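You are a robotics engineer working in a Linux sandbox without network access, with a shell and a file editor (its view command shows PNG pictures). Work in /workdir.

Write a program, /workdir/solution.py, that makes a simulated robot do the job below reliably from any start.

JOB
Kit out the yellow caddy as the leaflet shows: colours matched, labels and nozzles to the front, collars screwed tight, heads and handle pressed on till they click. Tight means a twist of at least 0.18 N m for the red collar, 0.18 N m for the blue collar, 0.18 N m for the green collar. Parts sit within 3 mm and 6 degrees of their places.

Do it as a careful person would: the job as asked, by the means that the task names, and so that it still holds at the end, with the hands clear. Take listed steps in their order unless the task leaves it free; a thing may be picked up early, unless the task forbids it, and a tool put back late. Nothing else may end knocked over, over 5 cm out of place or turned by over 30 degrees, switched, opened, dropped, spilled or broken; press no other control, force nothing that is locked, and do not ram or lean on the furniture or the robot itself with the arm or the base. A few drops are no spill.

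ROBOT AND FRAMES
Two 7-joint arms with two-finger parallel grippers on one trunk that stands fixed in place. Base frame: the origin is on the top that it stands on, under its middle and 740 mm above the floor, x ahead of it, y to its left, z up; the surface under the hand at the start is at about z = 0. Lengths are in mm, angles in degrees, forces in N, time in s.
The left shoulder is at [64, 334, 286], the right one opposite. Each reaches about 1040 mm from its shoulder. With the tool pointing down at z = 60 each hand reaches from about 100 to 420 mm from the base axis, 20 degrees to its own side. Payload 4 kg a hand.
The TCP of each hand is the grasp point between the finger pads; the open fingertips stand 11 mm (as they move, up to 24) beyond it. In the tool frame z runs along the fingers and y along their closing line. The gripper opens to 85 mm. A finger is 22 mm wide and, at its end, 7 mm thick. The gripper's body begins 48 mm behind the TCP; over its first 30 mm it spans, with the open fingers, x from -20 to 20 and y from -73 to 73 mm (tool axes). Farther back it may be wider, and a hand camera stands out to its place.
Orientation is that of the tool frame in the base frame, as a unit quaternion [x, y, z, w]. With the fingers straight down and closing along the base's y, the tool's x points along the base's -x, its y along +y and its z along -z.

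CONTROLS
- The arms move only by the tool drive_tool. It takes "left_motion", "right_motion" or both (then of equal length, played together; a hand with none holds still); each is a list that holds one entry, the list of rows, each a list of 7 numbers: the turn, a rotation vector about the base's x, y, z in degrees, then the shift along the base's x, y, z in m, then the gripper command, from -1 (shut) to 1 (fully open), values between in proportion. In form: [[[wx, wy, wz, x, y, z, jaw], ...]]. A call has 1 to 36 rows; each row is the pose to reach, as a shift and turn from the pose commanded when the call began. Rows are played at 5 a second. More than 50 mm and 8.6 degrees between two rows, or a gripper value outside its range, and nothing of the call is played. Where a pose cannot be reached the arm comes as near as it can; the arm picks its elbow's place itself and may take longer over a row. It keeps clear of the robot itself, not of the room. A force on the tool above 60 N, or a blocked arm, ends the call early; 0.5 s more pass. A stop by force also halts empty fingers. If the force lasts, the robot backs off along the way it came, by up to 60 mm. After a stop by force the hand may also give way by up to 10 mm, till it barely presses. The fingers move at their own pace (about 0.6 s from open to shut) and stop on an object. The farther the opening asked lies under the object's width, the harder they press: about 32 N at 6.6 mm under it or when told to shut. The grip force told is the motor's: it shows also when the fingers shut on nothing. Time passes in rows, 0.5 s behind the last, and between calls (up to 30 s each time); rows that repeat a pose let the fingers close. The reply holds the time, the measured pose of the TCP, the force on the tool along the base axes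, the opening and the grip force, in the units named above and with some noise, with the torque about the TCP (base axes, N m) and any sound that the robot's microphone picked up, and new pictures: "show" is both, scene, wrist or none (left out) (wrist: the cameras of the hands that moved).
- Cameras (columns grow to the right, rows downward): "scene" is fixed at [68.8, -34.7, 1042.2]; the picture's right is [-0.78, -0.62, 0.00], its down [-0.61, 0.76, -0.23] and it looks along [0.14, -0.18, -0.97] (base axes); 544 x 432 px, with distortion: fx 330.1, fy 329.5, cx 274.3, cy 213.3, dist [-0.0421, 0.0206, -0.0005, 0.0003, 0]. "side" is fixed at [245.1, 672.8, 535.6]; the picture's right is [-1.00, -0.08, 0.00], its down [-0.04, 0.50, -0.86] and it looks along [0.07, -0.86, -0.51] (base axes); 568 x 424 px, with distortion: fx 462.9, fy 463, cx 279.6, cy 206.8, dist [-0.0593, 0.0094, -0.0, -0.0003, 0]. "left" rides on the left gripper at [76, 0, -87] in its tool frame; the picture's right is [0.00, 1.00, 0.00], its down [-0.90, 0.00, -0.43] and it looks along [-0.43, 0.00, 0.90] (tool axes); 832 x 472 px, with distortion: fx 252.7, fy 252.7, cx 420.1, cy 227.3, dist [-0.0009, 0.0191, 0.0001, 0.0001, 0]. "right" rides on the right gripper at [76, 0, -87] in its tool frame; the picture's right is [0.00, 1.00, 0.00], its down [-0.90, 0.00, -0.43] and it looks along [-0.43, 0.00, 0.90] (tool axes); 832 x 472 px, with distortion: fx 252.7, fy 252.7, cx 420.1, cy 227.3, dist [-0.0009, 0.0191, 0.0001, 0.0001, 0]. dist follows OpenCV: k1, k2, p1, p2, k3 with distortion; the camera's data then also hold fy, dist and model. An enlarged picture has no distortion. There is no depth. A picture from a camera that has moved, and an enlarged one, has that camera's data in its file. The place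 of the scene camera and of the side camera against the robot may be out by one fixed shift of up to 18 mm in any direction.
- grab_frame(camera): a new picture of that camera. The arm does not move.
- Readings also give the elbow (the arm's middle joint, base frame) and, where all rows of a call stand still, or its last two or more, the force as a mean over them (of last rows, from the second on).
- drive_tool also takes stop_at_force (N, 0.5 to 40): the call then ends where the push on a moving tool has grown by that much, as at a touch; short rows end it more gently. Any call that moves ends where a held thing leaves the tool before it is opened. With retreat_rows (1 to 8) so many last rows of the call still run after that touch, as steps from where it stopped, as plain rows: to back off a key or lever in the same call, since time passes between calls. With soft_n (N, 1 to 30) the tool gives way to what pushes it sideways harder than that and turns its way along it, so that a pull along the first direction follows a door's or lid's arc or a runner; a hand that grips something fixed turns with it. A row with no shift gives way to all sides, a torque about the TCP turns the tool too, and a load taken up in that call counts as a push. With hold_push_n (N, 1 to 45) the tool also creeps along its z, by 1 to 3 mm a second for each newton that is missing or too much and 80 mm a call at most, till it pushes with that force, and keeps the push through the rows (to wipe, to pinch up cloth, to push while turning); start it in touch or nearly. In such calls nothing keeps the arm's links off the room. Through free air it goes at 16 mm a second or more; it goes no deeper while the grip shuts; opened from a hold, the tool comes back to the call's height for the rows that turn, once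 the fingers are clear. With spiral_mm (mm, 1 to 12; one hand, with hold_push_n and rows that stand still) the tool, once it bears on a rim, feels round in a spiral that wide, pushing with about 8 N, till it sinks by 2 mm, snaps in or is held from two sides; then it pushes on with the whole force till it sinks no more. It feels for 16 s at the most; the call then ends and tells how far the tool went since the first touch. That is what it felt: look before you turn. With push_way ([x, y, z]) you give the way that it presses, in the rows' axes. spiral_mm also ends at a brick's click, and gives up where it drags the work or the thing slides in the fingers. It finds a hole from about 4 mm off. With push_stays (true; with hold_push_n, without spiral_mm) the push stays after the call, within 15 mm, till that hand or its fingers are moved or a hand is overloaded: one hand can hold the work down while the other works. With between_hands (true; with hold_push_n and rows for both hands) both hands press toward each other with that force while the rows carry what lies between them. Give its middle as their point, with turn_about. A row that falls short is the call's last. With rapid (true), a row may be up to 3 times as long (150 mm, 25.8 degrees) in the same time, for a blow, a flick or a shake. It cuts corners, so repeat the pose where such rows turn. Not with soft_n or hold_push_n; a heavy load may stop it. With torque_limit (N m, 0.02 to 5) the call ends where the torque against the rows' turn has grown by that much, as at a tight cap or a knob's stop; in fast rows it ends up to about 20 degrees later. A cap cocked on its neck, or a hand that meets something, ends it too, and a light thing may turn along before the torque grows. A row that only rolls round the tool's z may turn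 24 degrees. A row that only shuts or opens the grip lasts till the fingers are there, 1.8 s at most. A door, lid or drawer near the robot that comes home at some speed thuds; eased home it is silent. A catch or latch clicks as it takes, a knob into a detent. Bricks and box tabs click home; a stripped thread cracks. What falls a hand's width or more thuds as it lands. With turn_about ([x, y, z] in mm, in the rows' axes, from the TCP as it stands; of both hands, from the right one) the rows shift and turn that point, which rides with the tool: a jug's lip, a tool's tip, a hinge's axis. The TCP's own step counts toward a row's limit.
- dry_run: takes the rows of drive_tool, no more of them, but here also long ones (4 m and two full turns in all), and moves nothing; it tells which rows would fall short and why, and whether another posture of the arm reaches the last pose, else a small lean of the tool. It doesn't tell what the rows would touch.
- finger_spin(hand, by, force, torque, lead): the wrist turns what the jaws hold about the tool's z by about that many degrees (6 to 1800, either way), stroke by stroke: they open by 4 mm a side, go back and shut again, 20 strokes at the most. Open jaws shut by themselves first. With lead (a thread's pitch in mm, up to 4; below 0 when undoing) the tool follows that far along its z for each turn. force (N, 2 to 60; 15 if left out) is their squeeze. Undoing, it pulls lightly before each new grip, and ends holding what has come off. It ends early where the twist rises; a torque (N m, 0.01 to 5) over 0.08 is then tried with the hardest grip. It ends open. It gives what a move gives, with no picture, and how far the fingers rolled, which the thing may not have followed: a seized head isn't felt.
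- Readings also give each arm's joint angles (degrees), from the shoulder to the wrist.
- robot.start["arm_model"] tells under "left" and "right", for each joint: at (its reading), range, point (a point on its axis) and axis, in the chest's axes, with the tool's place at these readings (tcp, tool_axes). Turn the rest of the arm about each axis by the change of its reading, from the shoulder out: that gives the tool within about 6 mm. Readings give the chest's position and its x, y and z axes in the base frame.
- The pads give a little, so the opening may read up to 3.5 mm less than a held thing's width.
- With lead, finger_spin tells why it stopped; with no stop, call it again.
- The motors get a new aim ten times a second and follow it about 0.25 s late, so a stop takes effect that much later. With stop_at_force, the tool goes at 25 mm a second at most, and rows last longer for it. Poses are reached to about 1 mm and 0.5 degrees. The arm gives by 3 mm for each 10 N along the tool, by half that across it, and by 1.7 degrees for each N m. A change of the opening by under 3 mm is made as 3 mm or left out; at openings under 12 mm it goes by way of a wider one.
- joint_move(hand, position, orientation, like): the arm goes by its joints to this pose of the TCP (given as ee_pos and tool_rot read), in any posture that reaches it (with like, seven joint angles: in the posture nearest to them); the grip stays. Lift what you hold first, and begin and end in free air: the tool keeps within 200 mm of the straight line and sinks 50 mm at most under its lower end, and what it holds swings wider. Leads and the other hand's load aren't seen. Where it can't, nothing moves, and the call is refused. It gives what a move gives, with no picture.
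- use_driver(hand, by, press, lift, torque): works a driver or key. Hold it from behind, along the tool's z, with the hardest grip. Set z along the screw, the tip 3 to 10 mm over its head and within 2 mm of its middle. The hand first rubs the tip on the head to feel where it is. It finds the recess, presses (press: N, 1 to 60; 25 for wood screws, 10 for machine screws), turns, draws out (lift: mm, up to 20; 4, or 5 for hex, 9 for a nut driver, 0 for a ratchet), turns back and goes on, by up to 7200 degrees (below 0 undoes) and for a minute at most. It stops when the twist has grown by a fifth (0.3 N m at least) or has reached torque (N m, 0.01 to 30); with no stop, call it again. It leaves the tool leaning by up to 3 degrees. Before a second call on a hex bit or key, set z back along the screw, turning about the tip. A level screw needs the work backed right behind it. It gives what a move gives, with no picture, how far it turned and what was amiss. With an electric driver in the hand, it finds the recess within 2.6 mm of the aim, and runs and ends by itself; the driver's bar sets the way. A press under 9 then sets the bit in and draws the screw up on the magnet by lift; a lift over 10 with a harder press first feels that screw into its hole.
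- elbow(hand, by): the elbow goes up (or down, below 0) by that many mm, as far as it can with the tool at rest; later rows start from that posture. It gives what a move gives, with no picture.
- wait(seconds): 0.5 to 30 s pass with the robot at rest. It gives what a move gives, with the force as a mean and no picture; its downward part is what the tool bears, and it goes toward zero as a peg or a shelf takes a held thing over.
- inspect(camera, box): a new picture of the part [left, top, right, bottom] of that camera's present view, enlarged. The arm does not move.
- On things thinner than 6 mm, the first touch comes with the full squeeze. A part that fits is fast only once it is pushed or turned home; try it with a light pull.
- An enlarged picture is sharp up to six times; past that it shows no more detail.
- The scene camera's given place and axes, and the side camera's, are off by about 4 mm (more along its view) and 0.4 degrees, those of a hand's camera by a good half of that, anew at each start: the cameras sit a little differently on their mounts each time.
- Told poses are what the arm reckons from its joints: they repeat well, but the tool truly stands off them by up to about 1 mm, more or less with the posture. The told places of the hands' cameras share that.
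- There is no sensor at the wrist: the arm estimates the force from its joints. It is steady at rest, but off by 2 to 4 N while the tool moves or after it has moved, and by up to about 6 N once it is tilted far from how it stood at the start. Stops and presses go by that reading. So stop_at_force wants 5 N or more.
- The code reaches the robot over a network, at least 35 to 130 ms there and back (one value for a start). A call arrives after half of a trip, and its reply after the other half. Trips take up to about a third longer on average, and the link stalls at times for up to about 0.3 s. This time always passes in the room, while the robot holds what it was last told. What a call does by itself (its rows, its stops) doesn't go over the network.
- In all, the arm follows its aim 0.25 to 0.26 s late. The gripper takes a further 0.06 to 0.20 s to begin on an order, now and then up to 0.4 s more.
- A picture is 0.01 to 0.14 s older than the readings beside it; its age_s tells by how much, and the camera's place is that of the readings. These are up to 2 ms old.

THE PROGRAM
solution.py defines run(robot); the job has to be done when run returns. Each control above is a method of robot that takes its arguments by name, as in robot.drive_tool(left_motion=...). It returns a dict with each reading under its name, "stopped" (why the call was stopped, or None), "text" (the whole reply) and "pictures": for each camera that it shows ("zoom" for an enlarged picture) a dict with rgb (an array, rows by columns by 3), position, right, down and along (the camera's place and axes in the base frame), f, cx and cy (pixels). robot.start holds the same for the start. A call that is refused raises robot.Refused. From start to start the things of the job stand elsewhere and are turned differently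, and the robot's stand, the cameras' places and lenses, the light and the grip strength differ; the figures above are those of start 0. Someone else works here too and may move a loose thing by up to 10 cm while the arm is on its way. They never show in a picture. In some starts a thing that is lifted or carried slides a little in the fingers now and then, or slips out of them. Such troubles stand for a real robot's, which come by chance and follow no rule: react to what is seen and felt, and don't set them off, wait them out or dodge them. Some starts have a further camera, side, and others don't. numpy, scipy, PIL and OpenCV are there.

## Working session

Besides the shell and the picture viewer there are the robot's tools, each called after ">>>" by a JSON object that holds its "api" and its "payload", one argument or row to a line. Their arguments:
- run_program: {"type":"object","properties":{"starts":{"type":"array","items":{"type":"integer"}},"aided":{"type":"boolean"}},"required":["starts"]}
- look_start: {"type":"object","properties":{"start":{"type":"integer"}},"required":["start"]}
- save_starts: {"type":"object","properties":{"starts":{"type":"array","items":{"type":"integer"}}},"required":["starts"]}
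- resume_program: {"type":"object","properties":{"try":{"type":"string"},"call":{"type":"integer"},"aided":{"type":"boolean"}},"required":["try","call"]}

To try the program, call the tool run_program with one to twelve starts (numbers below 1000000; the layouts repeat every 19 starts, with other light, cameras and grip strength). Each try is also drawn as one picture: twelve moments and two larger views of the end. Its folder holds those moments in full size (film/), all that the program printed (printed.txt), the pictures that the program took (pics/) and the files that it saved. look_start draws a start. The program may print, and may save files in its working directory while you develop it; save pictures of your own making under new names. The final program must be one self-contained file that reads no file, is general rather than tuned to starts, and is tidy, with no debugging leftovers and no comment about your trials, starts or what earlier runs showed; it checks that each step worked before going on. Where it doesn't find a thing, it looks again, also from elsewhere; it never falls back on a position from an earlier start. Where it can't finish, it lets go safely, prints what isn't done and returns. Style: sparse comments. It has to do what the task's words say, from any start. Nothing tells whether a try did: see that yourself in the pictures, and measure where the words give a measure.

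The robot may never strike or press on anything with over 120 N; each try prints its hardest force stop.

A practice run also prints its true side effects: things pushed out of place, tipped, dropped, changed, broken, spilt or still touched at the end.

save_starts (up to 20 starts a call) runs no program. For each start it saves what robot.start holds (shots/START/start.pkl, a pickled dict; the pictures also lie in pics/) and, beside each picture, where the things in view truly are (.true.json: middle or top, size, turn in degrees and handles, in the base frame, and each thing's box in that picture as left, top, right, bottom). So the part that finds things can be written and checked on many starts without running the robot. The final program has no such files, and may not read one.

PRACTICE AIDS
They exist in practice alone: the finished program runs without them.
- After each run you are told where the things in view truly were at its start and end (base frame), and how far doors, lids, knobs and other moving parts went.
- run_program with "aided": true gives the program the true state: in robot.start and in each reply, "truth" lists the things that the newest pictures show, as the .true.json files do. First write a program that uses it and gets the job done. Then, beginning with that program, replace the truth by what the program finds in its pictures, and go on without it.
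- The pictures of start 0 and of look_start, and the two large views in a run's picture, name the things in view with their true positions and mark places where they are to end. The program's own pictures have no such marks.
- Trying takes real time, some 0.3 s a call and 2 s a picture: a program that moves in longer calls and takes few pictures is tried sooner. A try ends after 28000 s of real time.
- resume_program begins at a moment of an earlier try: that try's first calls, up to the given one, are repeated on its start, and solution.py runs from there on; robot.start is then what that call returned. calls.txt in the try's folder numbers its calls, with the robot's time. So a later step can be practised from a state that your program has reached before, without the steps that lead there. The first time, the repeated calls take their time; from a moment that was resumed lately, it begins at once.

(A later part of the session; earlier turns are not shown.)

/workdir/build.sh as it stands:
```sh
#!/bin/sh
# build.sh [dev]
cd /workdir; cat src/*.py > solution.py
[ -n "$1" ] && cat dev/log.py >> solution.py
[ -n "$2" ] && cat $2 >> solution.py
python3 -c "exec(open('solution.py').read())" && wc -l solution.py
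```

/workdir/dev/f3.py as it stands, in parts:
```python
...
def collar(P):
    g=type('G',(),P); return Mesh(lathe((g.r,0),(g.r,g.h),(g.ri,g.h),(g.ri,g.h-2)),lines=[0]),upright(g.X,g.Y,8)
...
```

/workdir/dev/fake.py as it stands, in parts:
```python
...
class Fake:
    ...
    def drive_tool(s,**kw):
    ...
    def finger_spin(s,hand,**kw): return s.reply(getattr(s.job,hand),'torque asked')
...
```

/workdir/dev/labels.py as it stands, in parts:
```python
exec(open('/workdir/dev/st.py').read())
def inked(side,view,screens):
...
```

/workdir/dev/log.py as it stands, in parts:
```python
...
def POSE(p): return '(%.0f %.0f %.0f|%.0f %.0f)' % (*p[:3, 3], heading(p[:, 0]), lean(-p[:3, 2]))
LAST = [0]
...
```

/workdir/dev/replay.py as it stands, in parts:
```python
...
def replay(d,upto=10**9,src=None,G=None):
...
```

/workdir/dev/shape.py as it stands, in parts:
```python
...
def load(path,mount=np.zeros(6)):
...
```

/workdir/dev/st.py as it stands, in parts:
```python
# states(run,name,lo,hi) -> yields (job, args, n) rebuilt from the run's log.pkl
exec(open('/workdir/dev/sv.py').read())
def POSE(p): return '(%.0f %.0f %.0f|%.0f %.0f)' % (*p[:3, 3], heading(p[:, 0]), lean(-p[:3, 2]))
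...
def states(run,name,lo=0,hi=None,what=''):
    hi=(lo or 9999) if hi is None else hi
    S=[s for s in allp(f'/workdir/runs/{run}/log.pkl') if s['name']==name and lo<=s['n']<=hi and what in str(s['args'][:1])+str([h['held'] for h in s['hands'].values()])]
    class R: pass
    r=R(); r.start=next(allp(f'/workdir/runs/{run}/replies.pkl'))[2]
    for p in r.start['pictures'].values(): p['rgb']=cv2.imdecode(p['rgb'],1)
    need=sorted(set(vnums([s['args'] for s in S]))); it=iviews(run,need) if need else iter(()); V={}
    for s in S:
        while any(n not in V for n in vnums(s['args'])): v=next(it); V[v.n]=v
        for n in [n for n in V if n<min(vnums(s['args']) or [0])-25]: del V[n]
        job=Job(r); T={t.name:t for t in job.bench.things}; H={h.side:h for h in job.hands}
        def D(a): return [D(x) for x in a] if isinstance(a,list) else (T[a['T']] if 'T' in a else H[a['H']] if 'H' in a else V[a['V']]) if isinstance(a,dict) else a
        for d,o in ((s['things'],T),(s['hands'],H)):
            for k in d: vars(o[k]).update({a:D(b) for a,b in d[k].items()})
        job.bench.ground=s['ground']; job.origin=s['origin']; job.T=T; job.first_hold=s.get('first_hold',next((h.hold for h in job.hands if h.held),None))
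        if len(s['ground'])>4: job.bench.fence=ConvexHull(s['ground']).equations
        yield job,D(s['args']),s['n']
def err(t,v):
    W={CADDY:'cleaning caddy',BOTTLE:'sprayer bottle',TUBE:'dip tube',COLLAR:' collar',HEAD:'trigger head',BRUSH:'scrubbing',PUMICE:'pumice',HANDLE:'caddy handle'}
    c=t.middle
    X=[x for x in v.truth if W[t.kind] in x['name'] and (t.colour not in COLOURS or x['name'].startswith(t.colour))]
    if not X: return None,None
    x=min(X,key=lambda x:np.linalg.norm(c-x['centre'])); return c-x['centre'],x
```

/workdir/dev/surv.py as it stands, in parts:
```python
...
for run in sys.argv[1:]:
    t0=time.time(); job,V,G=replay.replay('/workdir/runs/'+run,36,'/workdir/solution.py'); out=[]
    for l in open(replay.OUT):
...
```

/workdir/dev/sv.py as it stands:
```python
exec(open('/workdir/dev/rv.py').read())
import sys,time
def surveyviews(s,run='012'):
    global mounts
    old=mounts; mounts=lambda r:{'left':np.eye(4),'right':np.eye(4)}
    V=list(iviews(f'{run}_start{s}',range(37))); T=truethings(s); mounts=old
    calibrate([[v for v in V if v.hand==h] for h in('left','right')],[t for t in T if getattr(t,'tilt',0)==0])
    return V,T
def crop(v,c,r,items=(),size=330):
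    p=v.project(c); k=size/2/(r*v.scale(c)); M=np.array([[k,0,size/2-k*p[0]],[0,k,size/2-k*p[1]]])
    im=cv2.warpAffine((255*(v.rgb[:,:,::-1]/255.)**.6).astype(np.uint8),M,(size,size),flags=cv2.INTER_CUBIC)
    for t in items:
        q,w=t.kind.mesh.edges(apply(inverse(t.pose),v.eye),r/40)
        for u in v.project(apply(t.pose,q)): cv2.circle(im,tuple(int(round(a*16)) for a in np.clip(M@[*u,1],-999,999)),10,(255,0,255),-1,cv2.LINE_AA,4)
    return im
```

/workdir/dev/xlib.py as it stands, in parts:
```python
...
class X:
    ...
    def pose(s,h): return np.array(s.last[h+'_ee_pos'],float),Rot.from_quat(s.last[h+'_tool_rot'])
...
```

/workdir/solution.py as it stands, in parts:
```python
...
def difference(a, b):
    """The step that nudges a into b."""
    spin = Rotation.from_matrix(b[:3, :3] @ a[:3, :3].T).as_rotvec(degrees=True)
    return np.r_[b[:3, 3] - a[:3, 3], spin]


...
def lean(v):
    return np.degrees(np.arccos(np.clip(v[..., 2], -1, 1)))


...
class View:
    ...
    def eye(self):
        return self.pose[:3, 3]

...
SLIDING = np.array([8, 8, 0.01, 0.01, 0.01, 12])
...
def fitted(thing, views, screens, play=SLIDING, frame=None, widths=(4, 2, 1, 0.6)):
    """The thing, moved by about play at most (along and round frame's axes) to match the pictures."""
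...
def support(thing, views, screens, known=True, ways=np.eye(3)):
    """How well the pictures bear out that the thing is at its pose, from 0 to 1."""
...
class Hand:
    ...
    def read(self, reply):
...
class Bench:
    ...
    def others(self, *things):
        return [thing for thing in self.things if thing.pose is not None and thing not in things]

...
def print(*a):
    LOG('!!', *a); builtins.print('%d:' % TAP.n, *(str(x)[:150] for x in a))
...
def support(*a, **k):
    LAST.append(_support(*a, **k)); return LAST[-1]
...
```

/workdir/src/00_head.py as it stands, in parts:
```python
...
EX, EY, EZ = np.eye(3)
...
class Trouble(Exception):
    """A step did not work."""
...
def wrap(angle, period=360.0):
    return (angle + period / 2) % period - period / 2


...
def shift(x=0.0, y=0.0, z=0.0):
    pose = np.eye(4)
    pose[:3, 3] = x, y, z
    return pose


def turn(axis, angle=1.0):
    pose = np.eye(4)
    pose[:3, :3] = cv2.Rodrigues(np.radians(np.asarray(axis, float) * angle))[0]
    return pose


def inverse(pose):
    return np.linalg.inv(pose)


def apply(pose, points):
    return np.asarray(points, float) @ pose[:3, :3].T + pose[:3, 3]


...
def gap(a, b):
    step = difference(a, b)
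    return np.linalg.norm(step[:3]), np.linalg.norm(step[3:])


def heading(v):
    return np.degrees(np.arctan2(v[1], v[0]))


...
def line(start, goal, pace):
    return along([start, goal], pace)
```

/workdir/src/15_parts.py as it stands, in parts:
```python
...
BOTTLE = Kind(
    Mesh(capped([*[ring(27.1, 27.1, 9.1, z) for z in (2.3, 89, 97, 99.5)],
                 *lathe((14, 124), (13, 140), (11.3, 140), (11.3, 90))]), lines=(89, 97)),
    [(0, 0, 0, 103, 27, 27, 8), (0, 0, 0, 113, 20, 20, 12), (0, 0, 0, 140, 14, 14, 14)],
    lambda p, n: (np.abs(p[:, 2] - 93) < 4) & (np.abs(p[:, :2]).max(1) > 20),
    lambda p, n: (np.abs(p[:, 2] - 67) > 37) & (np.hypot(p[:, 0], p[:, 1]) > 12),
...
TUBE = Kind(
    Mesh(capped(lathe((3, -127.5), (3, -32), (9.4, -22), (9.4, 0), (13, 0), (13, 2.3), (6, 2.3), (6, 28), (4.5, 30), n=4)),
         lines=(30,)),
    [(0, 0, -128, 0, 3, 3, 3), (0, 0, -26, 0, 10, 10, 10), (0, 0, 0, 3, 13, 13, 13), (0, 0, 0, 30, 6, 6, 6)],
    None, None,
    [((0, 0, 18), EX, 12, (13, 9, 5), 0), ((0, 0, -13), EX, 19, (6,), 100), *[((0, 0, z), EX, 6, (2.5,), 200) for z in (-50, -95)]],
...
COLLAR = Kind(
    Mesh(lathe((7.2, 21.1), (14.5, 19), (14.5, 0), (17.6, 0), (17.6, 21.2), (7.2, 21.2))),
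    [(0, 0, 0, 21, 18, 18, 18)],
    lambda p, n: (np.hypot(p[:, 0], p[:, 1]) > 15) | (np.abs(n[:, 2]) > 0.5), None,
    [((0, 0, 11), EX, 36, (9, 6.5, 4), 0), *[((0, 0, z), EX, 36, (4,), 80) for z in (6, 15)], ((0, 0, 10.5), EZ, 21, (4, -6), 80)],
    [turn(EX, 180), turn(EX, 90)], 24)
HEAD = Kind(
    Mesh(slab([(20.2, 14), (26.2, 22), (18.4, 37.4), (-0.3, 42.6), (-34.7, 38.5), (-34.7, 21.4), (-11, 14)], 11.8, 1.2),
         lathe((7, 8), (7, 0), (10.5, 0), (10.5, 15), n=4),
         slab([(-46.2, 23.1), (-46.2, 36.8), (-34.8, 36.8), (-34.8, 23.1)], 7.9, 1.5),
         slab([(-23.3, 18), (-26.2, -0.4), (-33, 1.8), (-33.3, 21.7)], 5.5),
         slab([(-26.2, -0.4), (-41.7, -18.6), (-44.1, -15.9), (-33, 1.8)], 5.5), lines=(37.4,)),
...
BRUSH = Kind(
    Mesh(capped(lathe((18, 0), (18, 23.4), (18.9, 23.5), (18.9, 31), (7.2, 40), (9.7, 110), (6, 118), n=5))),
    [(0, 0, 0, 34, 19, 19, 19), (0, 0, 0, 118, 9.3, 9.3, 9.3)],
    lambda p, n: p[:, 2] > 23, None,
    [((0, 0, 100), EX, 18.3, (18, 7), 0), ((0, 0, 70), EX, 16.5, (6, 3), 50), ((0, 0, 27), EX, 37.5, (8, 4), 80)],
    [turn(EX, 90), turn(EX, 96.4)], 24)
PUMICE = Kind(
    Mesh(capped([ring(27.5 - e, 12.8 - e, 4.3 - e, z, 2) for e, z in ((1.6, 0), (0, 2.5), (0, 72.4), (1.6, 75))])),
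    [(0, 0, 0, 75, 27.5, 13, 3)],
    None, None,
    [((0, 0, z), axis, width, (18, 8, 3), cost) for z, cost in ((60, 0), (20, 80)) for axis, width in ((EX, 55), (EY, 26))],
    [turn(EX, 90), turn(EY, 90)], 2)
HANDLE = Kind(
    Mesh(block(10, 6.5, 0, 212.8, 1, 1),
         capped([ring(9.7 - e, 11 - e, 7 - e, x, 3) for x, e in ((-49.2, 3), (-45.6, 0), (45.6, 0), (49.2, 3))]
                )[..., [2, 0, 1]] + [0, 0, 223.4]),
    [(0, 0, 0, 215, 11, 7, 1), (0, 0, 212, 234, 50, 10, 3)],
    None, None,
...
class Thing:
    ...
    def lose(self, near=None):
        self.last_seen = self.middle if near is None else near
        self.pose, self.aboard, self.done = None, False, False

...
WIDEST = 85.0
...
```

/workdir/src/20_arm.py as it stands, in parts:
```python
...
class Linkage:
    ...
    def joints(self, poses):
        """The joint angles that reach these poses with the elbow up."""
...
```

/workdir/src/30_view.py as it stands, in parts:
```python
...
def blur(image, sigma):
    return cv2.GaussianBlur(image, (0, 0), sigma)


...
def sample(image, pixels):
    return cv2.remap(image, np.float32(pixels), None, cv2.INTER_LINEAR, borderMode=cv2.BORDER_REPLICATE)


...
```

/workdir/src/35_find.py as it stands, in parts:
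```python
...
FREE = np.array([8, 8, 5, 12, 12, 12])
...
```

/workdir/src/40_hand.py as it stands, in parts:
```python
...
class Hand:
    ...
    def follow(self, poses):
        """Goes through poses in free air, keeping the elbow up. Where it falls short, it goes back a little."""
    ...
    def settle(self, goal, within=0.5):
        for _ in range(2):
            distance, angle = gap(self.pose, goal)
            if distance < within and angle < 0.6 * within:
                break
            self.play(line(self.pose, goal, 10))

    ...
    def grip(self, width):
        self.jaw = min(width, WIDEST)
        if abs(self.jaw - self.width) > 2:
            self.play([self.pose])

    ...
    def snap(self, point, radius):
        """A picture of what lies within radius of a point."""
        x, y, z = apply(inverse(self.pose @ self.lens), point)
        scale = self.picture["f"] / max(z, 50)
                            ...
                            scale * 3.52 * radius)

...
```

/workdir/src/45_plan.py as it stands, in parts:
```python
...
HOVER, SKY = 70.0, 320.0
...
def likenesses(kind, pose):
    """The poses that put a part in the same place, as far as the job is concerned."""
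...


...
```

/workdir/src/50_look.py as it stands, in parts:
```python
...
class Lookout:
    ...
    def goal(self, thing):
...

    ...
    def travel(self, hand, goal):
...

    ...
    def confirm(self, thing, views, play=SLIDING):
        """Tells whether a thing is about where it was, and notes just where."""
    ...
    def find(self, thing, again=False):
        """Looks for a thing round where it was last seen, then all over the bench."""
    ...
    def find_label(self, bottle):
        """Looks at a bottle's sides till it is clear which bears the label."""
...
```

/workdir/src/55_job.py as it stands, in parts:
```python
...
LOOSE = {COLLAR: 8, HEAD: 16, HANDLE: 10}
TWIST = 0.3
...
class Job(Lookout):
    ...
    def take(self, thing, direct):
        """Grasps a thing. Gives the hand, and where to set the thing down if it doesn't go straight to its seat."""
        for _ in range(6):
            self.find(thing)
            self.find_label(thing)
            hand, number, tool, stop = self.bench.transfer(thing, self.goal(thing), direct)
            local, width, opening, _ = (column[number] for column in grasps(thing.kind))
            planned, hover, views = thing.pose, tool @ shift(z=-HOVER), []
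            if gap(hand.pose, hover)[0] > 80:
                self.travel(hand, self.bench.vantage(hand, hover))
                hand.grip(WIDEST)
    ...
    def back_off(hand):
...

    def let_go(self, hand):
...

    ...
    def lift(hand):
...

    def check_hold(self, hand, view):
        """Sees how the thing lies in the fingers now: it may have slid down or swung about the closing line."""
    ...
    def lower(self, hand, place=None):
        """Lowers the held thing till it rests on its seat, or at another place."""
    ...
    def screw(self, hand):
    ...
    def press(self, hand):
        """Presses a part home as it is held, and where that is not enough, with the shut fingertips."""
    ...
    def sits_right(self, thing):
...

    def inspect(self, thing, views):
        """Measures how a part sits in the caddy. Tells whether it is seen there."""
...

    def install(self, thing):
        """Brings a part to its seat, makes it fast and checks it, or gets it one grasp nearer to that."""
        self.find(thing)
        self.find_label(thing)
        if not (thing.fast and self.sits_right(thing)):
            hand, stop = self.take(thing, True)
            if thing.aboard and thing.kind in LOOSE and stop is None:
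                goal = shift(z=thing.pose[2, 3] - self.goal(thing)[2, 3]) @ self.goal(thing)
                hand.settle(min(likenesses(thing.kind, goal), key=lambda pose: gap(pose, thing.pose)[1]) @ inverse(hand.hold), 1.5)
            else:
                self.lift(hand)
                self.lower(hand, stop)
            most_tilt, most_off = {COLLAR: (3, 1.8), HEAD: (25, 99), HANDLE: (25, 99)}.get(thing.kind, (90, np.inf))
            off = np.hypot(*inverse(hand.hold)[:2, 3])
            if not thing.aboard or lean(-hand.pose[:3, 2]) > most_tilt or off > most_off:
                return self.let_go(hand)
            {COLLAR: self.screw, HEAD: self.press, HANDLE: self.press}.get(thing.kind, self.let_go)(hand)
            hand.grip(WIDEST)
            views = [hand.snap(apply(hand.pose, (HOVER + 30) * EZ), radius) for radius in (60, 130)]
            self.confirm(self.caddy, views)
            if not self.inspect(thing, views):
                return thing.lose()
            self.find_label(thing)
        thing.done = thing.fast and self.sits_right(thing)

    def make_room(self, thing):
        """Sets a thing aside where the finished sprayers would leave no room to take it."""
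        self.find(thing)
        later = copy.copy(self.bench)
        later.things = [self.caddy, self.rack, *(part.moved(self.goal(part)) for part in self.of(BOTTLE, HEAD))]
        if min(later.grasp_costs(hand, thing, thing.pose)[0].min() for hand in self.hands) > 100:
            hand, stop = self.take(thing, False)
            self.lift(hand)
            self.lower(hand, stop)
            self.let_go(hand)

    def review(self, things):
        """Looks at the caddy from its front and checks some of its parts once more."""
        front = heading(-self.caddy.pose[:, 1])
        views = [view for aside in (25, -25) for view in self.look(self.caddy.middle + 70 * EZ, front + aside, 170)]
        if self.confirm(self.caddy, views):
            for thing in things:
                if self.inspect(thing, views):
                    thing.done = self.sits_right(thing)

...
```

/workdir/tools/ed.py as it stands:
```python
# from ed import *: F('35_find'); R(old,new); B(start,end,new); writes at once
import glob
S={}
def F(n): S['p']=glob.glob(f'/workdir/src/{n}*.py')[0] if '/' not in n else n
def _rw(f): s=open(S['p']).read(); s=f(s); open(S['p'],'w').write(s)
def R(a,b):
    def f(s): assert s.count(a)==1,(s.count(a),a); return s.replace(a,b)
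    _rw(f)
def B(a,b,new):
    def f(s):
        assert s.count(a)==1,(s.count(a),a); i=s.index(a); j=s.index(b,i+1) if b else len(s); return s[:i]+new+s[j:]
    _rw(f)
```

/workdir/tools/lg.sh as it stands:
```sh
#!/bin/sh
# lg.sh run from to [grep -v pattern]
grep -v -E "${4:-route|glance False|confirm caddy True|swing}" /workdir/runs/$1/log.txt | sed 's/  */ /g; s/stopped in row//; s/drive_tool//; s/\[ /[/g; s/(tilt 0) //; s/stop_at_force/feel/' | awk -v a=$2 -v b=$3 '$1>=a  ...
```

```bash
cd /workdir; export OMP_NUM_THREADS=1 OPENBLAS_NUM_THREADS=1; cat > dev/caltest.py <<'E'
exec(open('/workdir/dev/st.py').read())
sys.path.insert(0,'/workdir/dev'); import replay,gc
old=mounts
def judge(run,M):
    global mounts
    mounts=lambda r:M; R={'left':[],'right':[]}
    for job,a,n in states(run,'confirm',0,9999,'caddy'):
        t,views=a[:2]
        if t is not job.caddy or len({v.hand for v in views})>1: continue
        o=job.bench.others(t); m=fitted(t,views,o,SLIDING,widths=(3,1.5,.8,.5)); e=err(m,views[-1])[0]
        if e is not None: R[views[0].hand].append((np.hypot(*e[:2]),support(m,views,o)))
    mounts=old
    return ' '.join('%s e%.1f/%.1f s%.2f'%(h[0],*np.array(r)[:,0].mean(keepdims=True),np.max(np.array(r)[:,0]),np.mean(np.array(r)[:,1])) for h,r in R.items() if r)
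for run in sys.argv[1:]:
    t0=time.time(); job,V,G=replay.replay('/workdir/runs/'+run,36,'/workdir/solution.py'); dt=time.time()-t0
    M={h.side:h.mount for h in job.hands}; odd=[(t.name,t.pose is not None and round(lean(t.pose[:3,2]),1)) for t in job.bench.things if t.pose is None or lean(t.pose[:3,2])>.1 and abs(lean(t.pose[:3,2])-3.7)>.1]
    del job,V,G; gc.collect()
    print(run[4:],'%.0fs'%dt,'old',judge(run,old(run)),'| new',judge(run,M),[difference(np.eye(4),m).round(2).tolist() for m in M.values()][:0],odd,flush=True)
E
echo 019_start39 019_start54 016_start53 016_start43 019_start52 019_start44 | xargs -P2 -n3 python3 dev/caltest.py
```

```text
start43 26s old l e0.8/1.7 s0.67 r e0.5/0.9 s0.70 | new l e0.8/1.7 s0.67 r e0.5/0.9 s0.70 [] []
start39 26s old l e0.5/2.5 s0.71 r e2.5/3.4 s0.63 | new l e0.5/2.5 s0.71 r e2.4/3.1 s0.65 [] []
start52 0s old l e0.5/1.0 s0.70 r e0.6/1.6 s0.67 | new l e5.0/6.4 s0.59 r e2.5/3.2 s0.62 [] [('caddy', False), ('parts tray', False), ('red bottle', False), ('blue bottle', False), ('green bottle', False), ('red dip tube', False), ('blue dip tube', False), ('green dip tube', False), ('red collar', False), ('blue collar', False), ('green collar', False), ('red head', False), ('blue head', False), ('green head', False), ('brush', False), ('pumice block', False), ('handle', False)]
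start44 0s old l e0.7/1.2 s0.74 r e1.1/2.1 s0.66 | new l e1.3/1.7 s0.73 r e1.3/2.9 s0.64 [] [('caddy', False), ('parts tray', False), ('red bottle', False), ('blue bottle', False), ('green bottle', False), ('red dip tube', False), ('blue dip tube', False), ('green dip tube', False), ('red collar', False), ('blue collar', False), ('green collar', False), ('red head', False), ('blue head', False), ('green head', False), ('brush', False), ('pumice block', False), ('handle', False)]
start54 33s old l e1.3/1.5 s0.70 r e0.8/2.2 s0.70 | new l e1.3/1.6 s0.70 r e0.8/2.2 s0.70 [] [('green bottle', np.float64(0.1)), ('red head', np.float64(90.0))]
start53 25s old l e1.2/1.3 s0.70 r e1.7/3.1 s0.71 | new l e1.2/1.4 s0.70 r e1.7/3.0 s0.71 [] [('blue head', np.float64(106.0))]
```

```bash
cd /workdir; tools/lg.sh 019_start39 243 266 | cut -c1-200;  tools/lg.sh 019_start39 316 332 | cut -c1-200; grep -h "inspect .* collar" runs/01[69]_*/log.txt | sed 's/.*True at \[.* \([0-9.]*\) *\] yaw.*ERR/\1/; s/  */ /g; s/-*0.0 (tilt 0) //' | tr '\n' ';'; echo; grep -h finger_spin runs/01[69]_*/log.txt | sed 's/.*, \([0-9.]*\)\] F.*rolled: \([-0-9]*\).*/\1 \2/' | tr '\n' ';'
```

```text
243 inspect blue dip tube True at [284.6 144.7 102.1] yaw -69 lean 0.1 ERR [-0.4 1.7 -0.9] -0.0 sup 0.58
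243 install ======== blue dip tube done=True
243 transfer green collar right (229 -66 33|13 0) w 36/52 c 0
247 confirm green collar True at [229.4 -64.9 18.6] yaw -2 lean 0.0 ERR [0.4 2.1 -0.4] 0.0 sup 0.80
249 .  {'feel': 12} right [229.4, -65.0, 33.7] F [1.2, -0.2, 0.3] w 52.0 []
250 take green collar w 35.6 q [52.3 32.1 -6.1 131. 10.3 17.3 -54.5]
254 check_hold green collar at [292.8 53.9 218.2] yaw -99 lean 0.6 ERR [-1.2 0.9 -1.8] 0.0 sup 0.57 [-0.8 -0. 2.5 0.1 0.8 -0. ]
255 confirm green dip tube True at [294.4 53.2 103.7] yaw -69 lean 0.1 ERR [-0.6 1.2 0.7] -0.0 sup 0.71
258 .  {'feel': 7} right [295.8, 53.2, 170.0] F [-0.1, -0.8, 2.3] w 35.6 [' 11 (right hand): FORCE']
259 . finger_spin {'by': 1200} right [296.2, 51.8, 164.0] F [-0.2, 0.3, 1.4] w 52.9 ['fingers rolled: 729.0', 'strokes: 7', 'stopped: the twist at the wrist rose to the torque asked for']
263 inspect green collar True at [294.6 52.2 143.6] yaw -84 lean 0.2 ERR [-1.4 1.2 -2.4] 0.0 sup 0.85
263 install ======== green collar done=False
263 transfer red collar left (215 -136 33|-67 0) w 36/52 c 0
319 inspect green collar True at [295. 51.2 146.7] yaw -84 lean 0.2 ERR [-1. 0.2 0.7] 0.0 sup 0.88
322 .  {'feel': 12} left [294.5, 51.1, 161.2] F [1.5, 0.5, 1.5] w 52.0 []
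323 take green collar w 35.2 q [37.1 19.7 -16.2 113.7 7.2 47.6 12.4]
324 . finger_spin {'by': -400} left [294.4, 51.2, 170.9] F [1.0, 1.0, -1.8] w 35.2 ['fingers rolled: -400.0', 'strokes: 3', 'stopped: it has come off its thread and is still held']
325 . finger_spin {'by': 1200} left [295.1, 51.1, 166.8] F [-0.3, 0.5, 0.4] w 52.0 ['fingers rolled: 401.0', 'strokes: 4', 'stopped: the twist at the wrist rose to the torque asked for']
329 inspect green collar True at [294.5 51.2 146.4] yaw -84 lean 0.2 ERR [-0.5 0.2 0.4] 0.0 sup 0.85
329 install ======== green collar done=True
329 transfer blue head left (319 -97 72|-8 4) w 24.0/40.0 c 0
154.4 [-0.7 0. -0.6] sup 0.88; [-0.6 0. -0. ] sup 0.88;154.3 [-0.2 -0.4 -0.7] sup 0.90;145.6 [-1.3 -0.3 -0.4] sup 0.92; [-0.6 -0.3 -1. ] sup 0.85; [-1.3 -0.5 0. ] sup 0.88;146.4 [-0. -0.5 0.4] sup 0.86;145.5 [ 0. -0. -0.5] sup 0.87;146.2 [-0.1 -0.4 0.2] sup 0.88;146.3 [0.2 0.1 0.3] sup 0.84;146.4 [-0.4 -0.1 0.4] sup 0.84;146.5 [-0.3 -0.6 0.5] sup 0.86;153.7 [-1. -0.8 -1.3] sup 0.89;145.5 [-0.6 0.9 -0.5] sup 0.87;152.6 [-0.4 0.6 -2.4] sup 0.86;145.5 [-0.5 0.4 -0.5] sup 0.84;153.1 [-1.2 -0.3 -1.9] sup 0.88;144.4 [-1.3 -0.3 -1.6] sup 0.89;143.6 [-1.4 1.2 -2.4] sup 0.85;145.9 [ 0.3 0.1 -0.1] sup 0.90;146.2 [-0.1 0.6 0.2] sup 0.89;146.7 [-1. 0.2 0.7] sup 0.88;146.4 [-0.5 0.2 0.4] sup 0.85;145.6 [ 0.2 1.4 -0.4] sup 0.87;153.1 [ 0.3 -0. -1.9] sup 0.89; [-0.4 -0.4 1. ] sup 0.86;154.5 [ 0.1 -0.2 -0.5] sup 0.87;146.5 [0.3 0.1 0.5] sup 0.83; [ 0.5 0.6 -1. ] sup 0.88;155.3 [ 0.7 -0.3 0.3] sup 0.88;146.2 [ 0.7 -0.2 0.2] sup 0.88;154.4 [-0.2 0.2 -0.6] sup 0.86;145.4 [ 0.1 1. -0.6] sup 0.86;146.1 [0.3 0.6 0.1] sup 0.85;145.7 [-0.1 0.4 -0.3] sup 0.92;154.4 [-0.1 -0.3 0.4] sup 0.89;146.5 [0.1 0.3 0.5] sup 0.90;146.7 [ 0. -0.2 0.7] sup 0.80;154.7 [-0.5 -0.1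 -0.3] sup 0.89;146.2 [-0.3 -0.1 0.2] sup 0.88;153.8 [-0.5 -0.3 -1.2] sup 0.90;146.3 [-0.7 -0.7 0.3] sup 0.87;
163.7 737;161.4 725;160.5 725;164.0 721;162.2 730;160.9 709;161.4 712;162.0 721;160.0 732;162.7 718;162.8 481;160.8 255;160.8 725;164.0 729;162.9 716;163.5 730;170.9 -400;166.8 401;163.2 735;161.1 733;161.4 709;163.3 712;164.2 716;162.3 725;161.9 710;163.5 723;163.8 738;167.5 705;161.6 707;162.5 721;
```

```bash
cd /workdir; grep -n -B8 -A12 "rolled: 481" runs/01[69]_*/log.txt | grep -v -E "route|glance|confirm caddy" | sed 's/  */ /g; s/runs.//; s/.log.txt.[0-9]*.//' | cut -c1-330; tools/lg.sh 016_start42 378 440 | cut -c1-170; tools/lg.sh 019_start44 226 236 | cut -c1-300
```

```text
016_start53 269 475 install ======== blue collar done=True
016_start53 269 475 transfer green collar right (250 -144 170|-76 0) w 36/52 c 0
016_start53 273 479 inspect green collar True at [ 250.6 -143.4 152.6] yaw -1 lean 0.2 ERR [-0.4 0.6 -2.4] -0.0 (tilt 0) sup 0.86
016_start53 276 484 . drive_tool {'stop_at_force': 12} right [250.8, -143.1, 167.4] F [-1.4, -1.8, 0.7] w 52.0 []
016_start53 277 485 take green collar w 35.6 q [ 80.4 7.2 39.9 130.4 -6.1 44.3 -112.2]
016_start53 278 544 . finger_spin {'by': 1200} right [250.2, -141.7, 162.8] F [0.0, -1.3, 0.6] w 52.4 ['fingers rolled: 481.0', 'strokes: 4']
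016_start53 279 573 . finger_spin {'by': 1200} right [250.8, -141.7, 160.8] F [0.0, -0.2, -0.6] w 52.8 ['fingers rolled: 255.0', 'strokes: 4', 'stopped: the twist at the wrist rose to the torque asked for']
016_start53 281 578 elbow {'hand': 'right', 'by': 274.63673802034685} 112.3 None
016_start53 284 578 inspect green collar True at [ 250.5 -142.6 145.5] yaw -91 lean 0.1 ERR [-0.5 0.4 -0.5] 0.0 (tilt 0) sup 0.84
016_start53 284 578 install ======== green collar done=True
016_start53 284 578 transfer red collar right (255 42 169|-16 0) w 36/52 c 0
016_start53 287 590 swing right (460 -330 865|63 90)
016_start53 294 601 inspect red collar True at [253.8 39.7 153.1] yaw -1 lean 0.4 ERR [-1.2 -0.3 -1.9] -0.0 (tilt 0) sup 0.88
379 check_hold pumice block at [346.2 38.3 110.3] yaw 89 lean 0.7 ERR [0.2 -0.7 0.3] -0.2 sup 0.86 [-0.1 0.1 -0. 0.4 0.4 0.3]
383 .  {'feel': 7} right [345.3, 30.5, 91.3] F [1.4, -2.0, -0.1] w 25.9 [' 10 (right hand): FORCE']
388 inspect pumice block True at [344.8 38.4 56.6] yaw 90 lean 0.2 ERR [-1.2 -0.6 6.6] 0.7 sup 0.71
388 install ======== pumice block done=False
388 transfer brush left (308 354 107|11 0) w 18.3/34.3 c 0
397 confirm brush True at [307.7 354.6 59. ] yaw -4 lean 0.0 ERR [0.7 -0.4 -0. ] 0.0 sup 0.82
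399 .  {'feel': 12} left [307.7, 354.4, 106.8] F [-0.1, 0.8, 1.5] w 34.3 []
400 take brush w 18.9 q [-3.1 13.8 3.4 138.4 -1.8 27.6 -3.5]
405 check_hold brush at [348. 223.3 131.7] yaw -136 lean 0.7 ERR [0. -0.7 -0.3] 0.0 (tilt 1) sup 0.76 [-0.3 0.1 -0.3 0.5 -0. 0. ]
409 .  {'feel': 7} left [347.4, 221.9, 118.6] F [-1.0, 0.2, 2.5] w 18.9 [' 10 (left hand): FORCE']
414 inspect brush True at [347.7 221.5 71.3] yaw -136 lean 0.1 ERR [0.7 -0.5 0.3] 0.0 sup 0.80
414 install ======== brush done=True
414 transfer pumice block left (345 38 81|-0 8) w 55/71 c 0
419 inspect pumice block True at [345.4 38.3 49. ] yaw 89 lean 0.1 ERR [-0.6 -0.7 -1. ] 0.0 sup 0.77
419 transfer pumice block left (346 38 74|-1 8) w 55/71 c 0
421 inspect pumice block True at [345.3 38.4 50.5] yaw 86 lean 0.1 ERR [-0.7 -0.6 0.5] -3.1 sup 0.74
424 .  {'feel': 12} left [344.9, 39.0, 75.7] F [1.7, 0.0, 1.0] w 70.7 []
426 take pumice block w 56.0 q [37. 35.7 -7. 106.1 -1.2 44. -37.8]
429 check_hold pumice block at [345.9 38.1 109.8] yaw 91 lean 0.6 ERR [-0.1 -0.9 0.8] -0.9 sup 0.80 [0.4 -0. 0.5 0.2 -0.4 -2.2]
433 .  {'feel': 7} left [346.1, 38.2, 75.5] F [0.9, 1.2, 1.6] w 56.0 [' 10 (left hand): FORCE']
438 inspect pumice block True at [344.7 38.7 49.2] yaw 89 lean 0.1 ERR [-0.3 -0.3 -0.8] -0.3 sup 0.77
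438 install ======== pumice block done=True
438 transfer handle right (414 -187 239|103 0) w 20/36 c 0
230 confirm red collar True at [176. -262.6 18.6] yaw -21 lean 0.0 ERR [0. 0.4 -0.4] 0.0 sup 0.83
233 .  {'feel': 12} left [178.2, -262.1, 33.1] F [0.9, 1.7, -0.5] w 52.5 []
234 take red collar w 36.0 q [81.4 56.2 13.8 69.7 -22.6 57.6 -70.2]
235 .  {} left [178.2, -262.1, 96.8] F [0.8, 0.6, -0.1] w 0.0 [' 6 (left hand): the held thing left the tool; the commanded pose is now the measured one']
235 !! Setback: the red collar slipped out
235 transfer blue collar left (184 -325 33|26 8) w 36/52 c 0
```

```bash
cd /workdir; export OMP_NUM_THREADS=1 OPENBLAS_NUM_THREADS=1; grep -h -B3 "left the tool" runs/*/log.txt | grep -E "take|left the" | sed 's/  */ /g' | cut -c1-110; cat > /tmp/t.py <<'E'
import pickle,glob,numpy as np
for d in sorted(glob.glob('/workdir/runs/01[69]_*')):
    f=open(d+'/replies.pkl','rb'); last=None; out=[]
    while True:
        try: n,kw,r=pickle.load(f)
        except EOFError: break
        if not isinstance(r,dict) or 'left_width' not in r: continue
        if n=='finger_spin':
            k=kw['hand']+'_joint angles'; a,b=np.array(last[k]),np.array(r[k])
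            out.append('%s q7 %.0f>%.0f q3 %.0f>%.0f %.0fs'%(kw['hand'][0],a[6],b[6],a[2],b[2],r['clock']-last['clock']))
        last=r
    print(d[-2:],' | '.join(out))
E
python3 /tmp/t.py
```

```text
 88 150 . drive_tool {} left [196.2, -70.4, 217.7] F [1.4, 1.4, -1.1] w 0.0 ['stopped in row 15 (left hand): t
 470 1040 . drive_tool {} right [159.3, 132.0, 181.0] F [0.7, -0.6, -0.8] w 5.7 ['heard: thud', 'stopped in ro
 470 1040 !! Setback: the right hand fell short (stopped in row 8 (right hand): the held thing left the tool; 
 299 741 take green head w 24.1 q [ 21.7 24.8 37.6 139. -22.9 34.8 -149. ]
 300 742 . drive_tool {} right [262.5, -357.6, 122.4] F [0.2, -1.1, -1.0] w 0.0 ['stopped in row 4 (right hand
 69 118 take green bottle w 54.0 q [ 17.6 28.9 -7.2 113.9 5.6 37.4 126.2]
 71 122 . drive_tool {} left [366.3, 73.6, 272.9] F [-0.1, 0.0, 0.9] w 0.0 ['heard: thud', 'stopped in row 9 (
 120 174 take red dip tube w 11.9 q [ 49.3 35.9 -14.5 84.2 9.8 60.7 127.2]
 122 177 . drive_tool {} left [331.4, -108.6, 295.1] F [0.3, 2.1, 1.6] w 0.0 ['stopped in row 5 (left hand): t
 234 426 take red collar w 36.0 q [ 81.4 56.2 13.8 69.7 -22.6 57.6 -70.2]
 235 427 . drive_tool {} left [178.2, -262.1, 96.8] F [0.8, 0.6, -0.1] w 0.0 ['stopped in row 6 (left hand): t
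38 r q7 58>-67 q3 -25>27 62s | r q7 -66>-37 q3 22>-5 68s | r q7 -40>-3 q3 2>-17 69s
42 l q7 124>64 q3 -5>-55 71s | l q7 49>7 q3 13>-5 70s | l q7 -116>14 q3 4>-20 58s
43 l q7 -61>75 q3 11>-4 58s | r q7 -116>-63 q3 -16>1 69s | l q7 -67>66 q3 -4>-26 59s
53 r q7 1>-122 q3 -5>33 62s | r q7 -112>1 q3 40>103 59s | r q7 1>-19 q3 103>101 29s | r q7 -89>-39 q3 -21>-3 70s
39 r q7 -70>-14 q3 -8>14 72s | l q7 -86>54 q3 12>-8 59s | l q7 58>10 q3 2>-12 70s | l q7 12>-152 q3 -16>83 30s | l q7 -152>-23 q3 83>18 32s
40 l q7 -91>34 q3 -0>-36 60s | r q7 11>-101 q3 -15>59 62s | r q7 -104>-52 q3 57>67 71s
44 l q7 -9>109 q3 -21>-51 59s | l q7 -22>88 q3 6>-45 58s | l q7 90>38 q3 -16>-34 68s
46 
52 l q7 -52>66 q3 -8>-41 58s | l q7 0>106 q3 0>-71 60s | l q7 12>109 q3 18>-67 59s
54 l q7 -75>43 q3 -3>-32 60s | r q7 14>-104 q3 -22>33 62s | r q7 -94>-60 q3 27>4 70s
```

```bash
cd /workdir; grep -n "finger_spin" runs/019_start52/calls.txt; cat > solution.py <<'E'
import numpy as np
def run(robot):
    def spin(by, torque, force=20):
        r = robot.finger_spin(hand='left', by=by, force=force, torque=torque, lead=4*np.sign(by))
        print(by, torque, r['left_ee_pos'], np.round(r['left_joint angles'])[[2,6]], [l[:70] for l in r['text'].split('\n') if not l.startswith(('left_','right_','chest','clock','hardest','stops so'))])
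        return r['stopped'] or ''
    for t in (0.14, 0.18, 0.22, 0.26, 0.3, 0.35, 0.45):
        if 'torque asked' not in spin(-40, t): break
    spin(-200, 0.45)
    for t in (0.3, 0.4, 0.5, 0.65, 0.8, 1.0):
        spin(300, t)
E
```

```text
239:239 442.7 s finger_spin
264:264 538.2 s finger_spin
298:298 651.3 s finger_spin
```

>>> {"api": "resume_program", "payload": {
  "try": "019_start52",
  "call": 239
}}

```text
start 52: the program ran to its end; ended at 609 s after 9 calls; force stops 0; side effects: none; picture: runs/020_start52/film.png
truly, at the start (base frame, mm): cleaning caddy middle [305.0, 20.0, 29.0], turned -90.0 degrees; red-banded sprayer bottle middle [444.0, 14.0, 70.0], turned 68.0 degrees; dip tube middle [344.0, -246.0, 88.0], turned -105.0 degrees; blue-banded sprayer bottle middle [413.0, 414.0, 70.0], turned 62.0 degrees; dip tube middle [327.0, -308.0, 88.0], turned -105.0 degrees; green-banded sprayer bottle middle [137.0, 50.0, 70.0], turned -165.0 degrees; dip tube middle [310.0, -370.0, 88.0], turned -105.0 degrees; scrubbing brush middle [199.0, 256.0, 59.0], turned 51.0 degrees; pumice block middle [348.0, 237.0, 38.0], turned 4.0 degrees; red collar middle [185.0, -269.0, 19.0], turned -105.0 degrees; red trigger head middle [237.0, -350.0, 46.0], turned -105.0 degrees; blue collar middle [156.0, -332.0, 19.0], turned -46.0 degrees; blue trigger head middle [271.0, -226.0, 46.0], turned -105.0 degrees; green collar middle [202.0, -207.0, 19.0], turned -105.0 degrees; green trigger head middle [254.0, -288.0, 46.0], turned -105.0 degrees; caddy handle middle [380.0, -354.0, 125.0], turned -105.0 degrees
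truly, at the end (base frame, mm): cleaning caddy middle [305.0, 20.0, 29.0], turned -90.0 degrees; red-banded sprayer bottle middle [267.0, 111.0, 82.0], turned -90.0 degrees; dip tube middle [267.0, 111.0, 103.0], turned -62.0 degrees; blue-banded sprayer bottle middle [266.0, 21.0, 82.0], turned -90.0 degrees; dip tube middle [267.0, -72.0, 103.0], turned -69.0 degrees; green-banded sprayer bottle middle [267.0, -72.0, 82.0], turned -93.0 degrees; dip tube middle [267.0, 20.0, 103.0], turned -49.0 degrees; scrubbing brush middle [199.0, 256.0, 59.0], turned 51.0 degrees; pumice block middle [348.0, 237.0, 38.0], turned 4.0 degrees; red collar middle [185.0, -269.0, 19.0], turned -105.0 degrees; red trigger head middle [237.0, -350.0, 46.0], turned -105.0 degrees; blue collar middle [156.0, -332.0, 19.0], turned -46.0 degrees; blue trigger head middle [271.0, -226.0, 46.0], turned -105.0 degrees; green collar middle [267.0, -72.0, 146.0], turned -102.0 degrees; green trigger head middle [254.0, -288.0, 46.0], turned -105.0 degrees; caddy handle middle [380.0, -354.0, 125.0], turned -105.0 degrees
-40 0.14 [267.5, -70.1, 161.9] [-39.  61.] ['fingers rolled: -2.0', 'strokes: 2', 'stopped: the twist at the wrist rose to the torque asked for']
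-40 0.18 [267.8, -69.9, 162.6] [-27.  23.] ['fingers rolled: -40.0', 'strokes: 2']
-200 0.45 [266.9, -71.9, 164.7] [  24. -150.] ['fingers rolled: -200.0', 'strokes: 2']
300 0.3 [267.4, -71.0, 162.2] [-25.  14.] ['fingers rolled: 240.0', 'strokes: 3', 'stopped: the twist at the wrist rose to the torque asked for']
300 0.4 [267.3, -71.3, 162.2] [-31.  33.] ['fingers rolled: 9.0', 'strokes: 2', 'stopped: the twist at the wrist rose to the torque asked for']
300 0.5 [267.1, -71.2, 162.1] [-33.  40.] ['fingers rolled: 7.0', 'strokes: 2', 'stopped: the twist at the wrist rose to the torque asked for']
300 0.65 [266.8, -71.8, 162.0] [-40.  62.] ['fingers rolled: 11.0', 'strokes: 2', 'stopped: the twist at the wrist rose to the torque asked for']
300 0.8 [267.5, -72.4, 161.3] [-58. 124.] ['fingers rolled: 222.0', 'strokes: 4', 'stopped: the twist at the wrist rose to the torque asked for']
300 1.0 [267.2, -71.3, 161.3] [-42.  72.] ['fingers rolled: 300.0', 'strokes: 3']
```

```bash
cd /workdir; export OMP_NUM_THREADS=1 OPENBLAS_NUM_THREADS=1; PYTHONPATH=tools python3 - <<'E'
from ed import *
F('30')
R('''        self.tones = np.uint16(1000 * np.log(blur(self.rgb.astype(np.float32), 0.8) + 20))
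''','''        self.tones = np.uint16(1000 * np.log(blur(self.rgb.astype(np.float32), 0.8) + 20))
        # Like pictures taken with the hand elsewhere: only edges that show in all of them count.
        self.twins = []
''')
R('''        tones = np.float32(sum(sample(view.tones, line + k * along) for k in (-2.7, -0.9, 0.9, 2.7))) / 4000
        steep = np.sqrt(np.square(tones[:, 2:] - tones[:, :-2]) @ np.ones(3, np.float32)) / 2
''','''        tones = np.float32([sum(sample(each.tones, line + k * along) for k in (-2.7, -0.9, 0.9, 2.7))
                            for each in (view, *view.twins)]) / 4000
        steep = np.sqrt(np.square(tones[:, :, 2:] - tones[:, :, :-2]) @ np.ones(3, np.float32)).min(0) / 2
''')
F('35'); R('(0.87 if play is FREE else 1)','(0.83 if play is FREE else 1)')
F('40')
R('''    def swing(self, goal):''','''    def twirl(self, angle, torque):
        """Turns the cap between the open jaws, with the wrist in the middle of its range. Gives why it stopped."""
        roll = -self.joints[6] * self.linkage.axes[6] @ self.linkage.tool[:3, 2] - np.copysign(65, angle)
        self.follow([self.pose @ turn(EZ, part) for part in np.linspace(0, roll, int(abs(roll) / 8) + 2)[1:]])
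        reply = self.read(self.robot.finger_spin(hand=self.side, by=angle, force=20, torque=torque, lead=np.copysign(4, angle)))
        self.jaw = self.width
        return reply["stopped"] or ""

    def swing(self, goal):''')
F('55')
R('TWIST = 0.3','TWIST = 0.4')
B('    def screw(self','    def press(','''    def screw(self, hand):
        collar, hand.held = hand.held, None
        hand.grip(hand.width + 16)
        if collar.fast:
            # It went tight above its seat: back it off so that the thread takes anew.
            hand.twirl(-400, 1.5 * TWIST)
        stopped = next(filter(None, (hand.twirl(300, TWIST) for _ in range(5))), "")
        collar.pose, collar.fast = self.goal(collar), "torque asked" in stopped
        self.back_off(hand)

''')
B('    def sits_right(self','    def inspect(','''    def sits_right(self, thing):
        off = inverse(self.goal(thing)) @ thing.pose
        yaw = 0 if thing.kind.round else wrap(heading(off[:, 0]), 360 / len(likenesses(thing.kind, off)))
        return thing.aboard and np.hypot(*off[:2, 3]) < 3 and off[2, 3] < 2.8 and np.hypot(yaw, lean(off[:3, 2])) < 5

''')
R('''            if max(gap(planned, thing.pose)) > 5:
                continue
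''','''            if thing.fast and self.sits_right(thing):
                raise Trouble(f"the {thing.name} looked out of its seat")
            if max(gap(planned, thing.pose)) > 5:
                continue
''')
R('''            self.travel(hand, shift(z=height) @ goal @ spin @ inverse(hand.hold))
            views = [hand.snap(apply(hand.pose, 35 * EZ), 55)]
            self.check_hold(hand, views[0])
            if place is None:
                views.append(hand.snap(goal[:3, 3] * [1, 1, 0.5], 130))
''','''            over, size = shift(z=height) @ goal @ spin @ inverse(hand.hold), 45 + thing.kind.mesh.radius / 5
            self.travel(hand, shift(z=5) @ over @ shift(4, 4))
            twin = hand.snap(apply(hand.pose, (size - 20) * EZ), size)
            hand.settle(over, 1.5)
            views = [hand.snap(apply(hand.pose, (size - 20) * EZ), size)]
            self.check_hold(hand, views[0], twin)
            if place is None:
                views.append(hand.snap(goal[:3, 3] * [1, 1, 0.5], 130))
''')
R('''    def check_hold(self, hand, view):
        """Sees how the thing lies in the fingers now: it may have slid down or swung about the closing line."""
''','''    def check_hold(self, hand, view, *twins):
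        """Sees how the thing lies in the fingers now: it may have slid down or swung about the closing line."""
        view = copy.copy(view)
        view.twins = twins
''')
E
./build.sh dev; cat > /tmp/t.py <<'E'
exec(open('/workdir/dev/st.py').read())
for run,a,b in (('019_start40',432,435),('019_start40',443,435),('019_start40',467,435),('019_start44',461,469)):
    job,(h,v),n=next(states(run,'check_hold',a)); w=views(run,[b])[b]
    for tw in ((),(w,)):
        h.hold=job.first_hold; LAST[:]=[]; job.check_hold(h,v,*tw); print(run,a,len(tw),difference(np.eye(4),shift(z=-10)@h.hold@inverse(job.first_hold)@shift(z=10)),max(LAST))
E
sed -i 's/^for run,a,b/LAST=[]; _s=support\ndef support(*a,**k): LAST.append(_s(*a,**k)); return LAST[-1]\nfor run,a,b/' /tmp/t.py; python3 /tmp/t.py
```

```text
1841 solution.py
019_start40 432 0 [-0.11  0.06  0.85  0.24  5.27 -0.16] 0.6215333831020313
019_start40 432 1 [-0.53 -0.15 -0.01 -0.08  1.31  0.29] 0.6380214122987847
019_start40 443 0 [-0.23  0.08  0.22  0.41  3.92 -0.21] 0.6293427508173683
019_start40 443 1 [-0.53 -0.08 -0.6  -0.02  0.38  0.15] 0.6359667970641626
019_start40 467 0 [-0.85  0.15  0.96  0.11  1.69 -0.23] 0.6341274022983165
019_start40 467 1 [-0.6   0.15  0.69  0.06  1.8  -0.12] 0.6256253618649331
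019_start44 461 0 [-0.83  0.1   2.52 -0.12  2.    0.38] 0.6572716015578587
019_start44 461 1 [-0.14  0.3  -0.04 -0.1   0.22  0.35] 0.6012564377941183
```

```bash
cd /workdir; export OMP_NUM_THREADS=1 OPENBLAS_NUM_THREADS=1; PYTHONPATH=tools python3 - <<'E'
from ed import *
F('55')
R('''            if thing.fast and self.sits_right(thing):
                raise Trouble(f"the {thing.name} looked out of its seat")
''','''            if self.in_order(thing):
                return None, None
''')
R('''        """Grasps a thing. Gives the hand, and where to set the thing down if it doesn't go straight to its seat."""
''','''        """Grasps a thing, unless it turns out to be in order. Gives the hand and the next stop, if not the seat."""
''')
B('    def sits_right(self','    def inspect(','''    def in_order(self, thing):
        if not (thing.aboard and thing.fast):
            return False
        off = inverse(self.goal(thing)) @ thing.pose
        yaw = 0 if thing.kind.round else wrap(heading(off[:, 0]), 360 / len(likenesses(thing.kind, off)))
        return np.hypot(*off[:2, 3]) < 3 and off[2, 3] < 2.8 and np.hypot(yaw, lean(off[:3, 2])) < 5

''')
B('    def install(self','    def make_room(','''    def fit(self, hand, stop):
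        """Brings the held part to its seat and makes it fast if the grasp suits, or sets it down at a stop."""
        thing = hand.held
        if thing.aboard and thing.kind in LOOSE and stop is None:
            goal = shift(z=thing.pose[2, 3] - self.goal(thing)[2, 3]) @ self.goal(thing)
            goal = min(likenesses(thing.kind, goal), key=lambda pose: gap(pose, thing.pose)[1])
            hand.settle(goal @ inverse(hand.hold), 1.5)
        else:
            self.lift(hand)
            self.lower(hand, stop)
        most_tilt, most_off = {COLLAR: (3, 1.8), HEAD: (25, 99), HANDLE: (25, 99)}.get(thing.kind, (90, np.inf))
        if not thing.aboard or lean(-hand.pose[:3, 2]) > most_tilt or np.hypot(*inverse(hand.hold)[:2, 3]) > most_off:
            return self.let_go(hand)
        {COLLAR: self.screw, HEAD: self.press, HANDLE: self.press}.get(thing.kind, self.let_go)(hand)
        hand.grip(WIDEST)
        views = [hand.snap(apply(hand.pose, (HOVER + 30) * EZ), radius) for radius in (60, 130)]
        self.confirm(self.caddy, views)
        if not self.inspect(thing, views):
            thing.lose()

    def install(self, thing):
        """Puts a part in order and checks it, or gets it one grasp nearer to that."""
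        self.find(thing)
        self.find_label(thing)
        hand, stop = (None, None) if self.in_order(thing) else self.take(thing, True)
        if hand:
            self.fit(hand, stop)
            self.find_label(thing)
        thing.done = self.in_order(thing)

''')
R('''            hand, stop = self.take(thing, False)
            self.lift(hand)
            self.lower(hand, stop)
            self.let_go(hand)
''','''            self.fit(*self.take(thing, False))
''')
R('thing.done = self.sits_right(thing)','thing.done = self.in_order(thing)')
E
cat > dev/drop.py <<'E'


# ---- deliberate drops
import os
RNG = np.random.default_rng(int(os.getcwd().split('start')[-1]) if 'start' in os.getcwd() else os.getpid()); DROPPED = set(); ARMED = [None]
CHANCE = {BOTTLE: .34, TUBE: .34, COLLAR: .34, HEAD: .34, BRUSH: .6, PUMICE: .6, HANDLE: .7}
_glide, _play, _step = Job.glide, Hand.play, Job.step
def glide(s, hand, goal):
    t = hand.held
    if t and t not in DROPPED:
        DROPPED.add(t)
        if RNG.random() < CHANCE[t.kind]:
            ARMED[0] = (hand.pose, RNG.uniform(0.02, 0.95) * np.linalg.norm((goal - hand.pose)[:2, 3]))
    try: return _glide(s, hand, goal)
    finally: ARMED[0] = None
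def play(s, poses, start=None, **o):
    if ARMED[0] and s.held:
        far = [k for k, p in enumerate(poses) if np.linalg.norm((p - ARMED[0][0])[:2, 3]) > ARMED[0][1]]
        if far:
            ARMED[0] = None; k = far[0]; t = s.held; s.held = None
            rows = [[*d[3:].tolist(), *(d[:3] / 1000).tolist(), -1.0 if i < k else float(min(2 * (s.width + 8) / WIDEST - 1, 1))]
                    for i, p in enumerate(poses[:k + 3]) for d in [difference(s.pose if start is None else start, p)]]
            s.read(s.robot.drive_tool(**{f"{s.side}_motion": [rows]})); s.grip(0); t.lose(s.pose[:3, 3])
            raise Trouble(f"DROP {t.name} at {POSE(s.pose)}")
    return _play(s, poses, start, **o)
FAILED = set()
def step(s, things):
    for t in things:
        if t.base in FAILED: FAILED.add(t)
    _step(s, [t for t in things if t not in FAILED])
    for t in things:
        if not t.done and t not in FAILED: FAILED.add(t); print('FAILED', t.name)
        t.done = True
    return True
Job.glide, Hand.play, Job.step = glide, play, step
E
grep -n sits_right -r src dev/*.py; ./build.sh dev; seq 0 3 | xargs -P2 -n2 python3 dev/fake.py full; ./build.sh dev dev/drop.py
```

```text
1845 solution.py
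2 13s n302 el4 sag83 y-443 q3 54 [] []
0 20s n380 el16 sag93 y-481 q3 46 [] []
3 14s n326 el6 sag83 y-466 q3 42 [] []
1 16s n314 el8 sag105 y-337 q3 51 [] []
1880 solution.py
```

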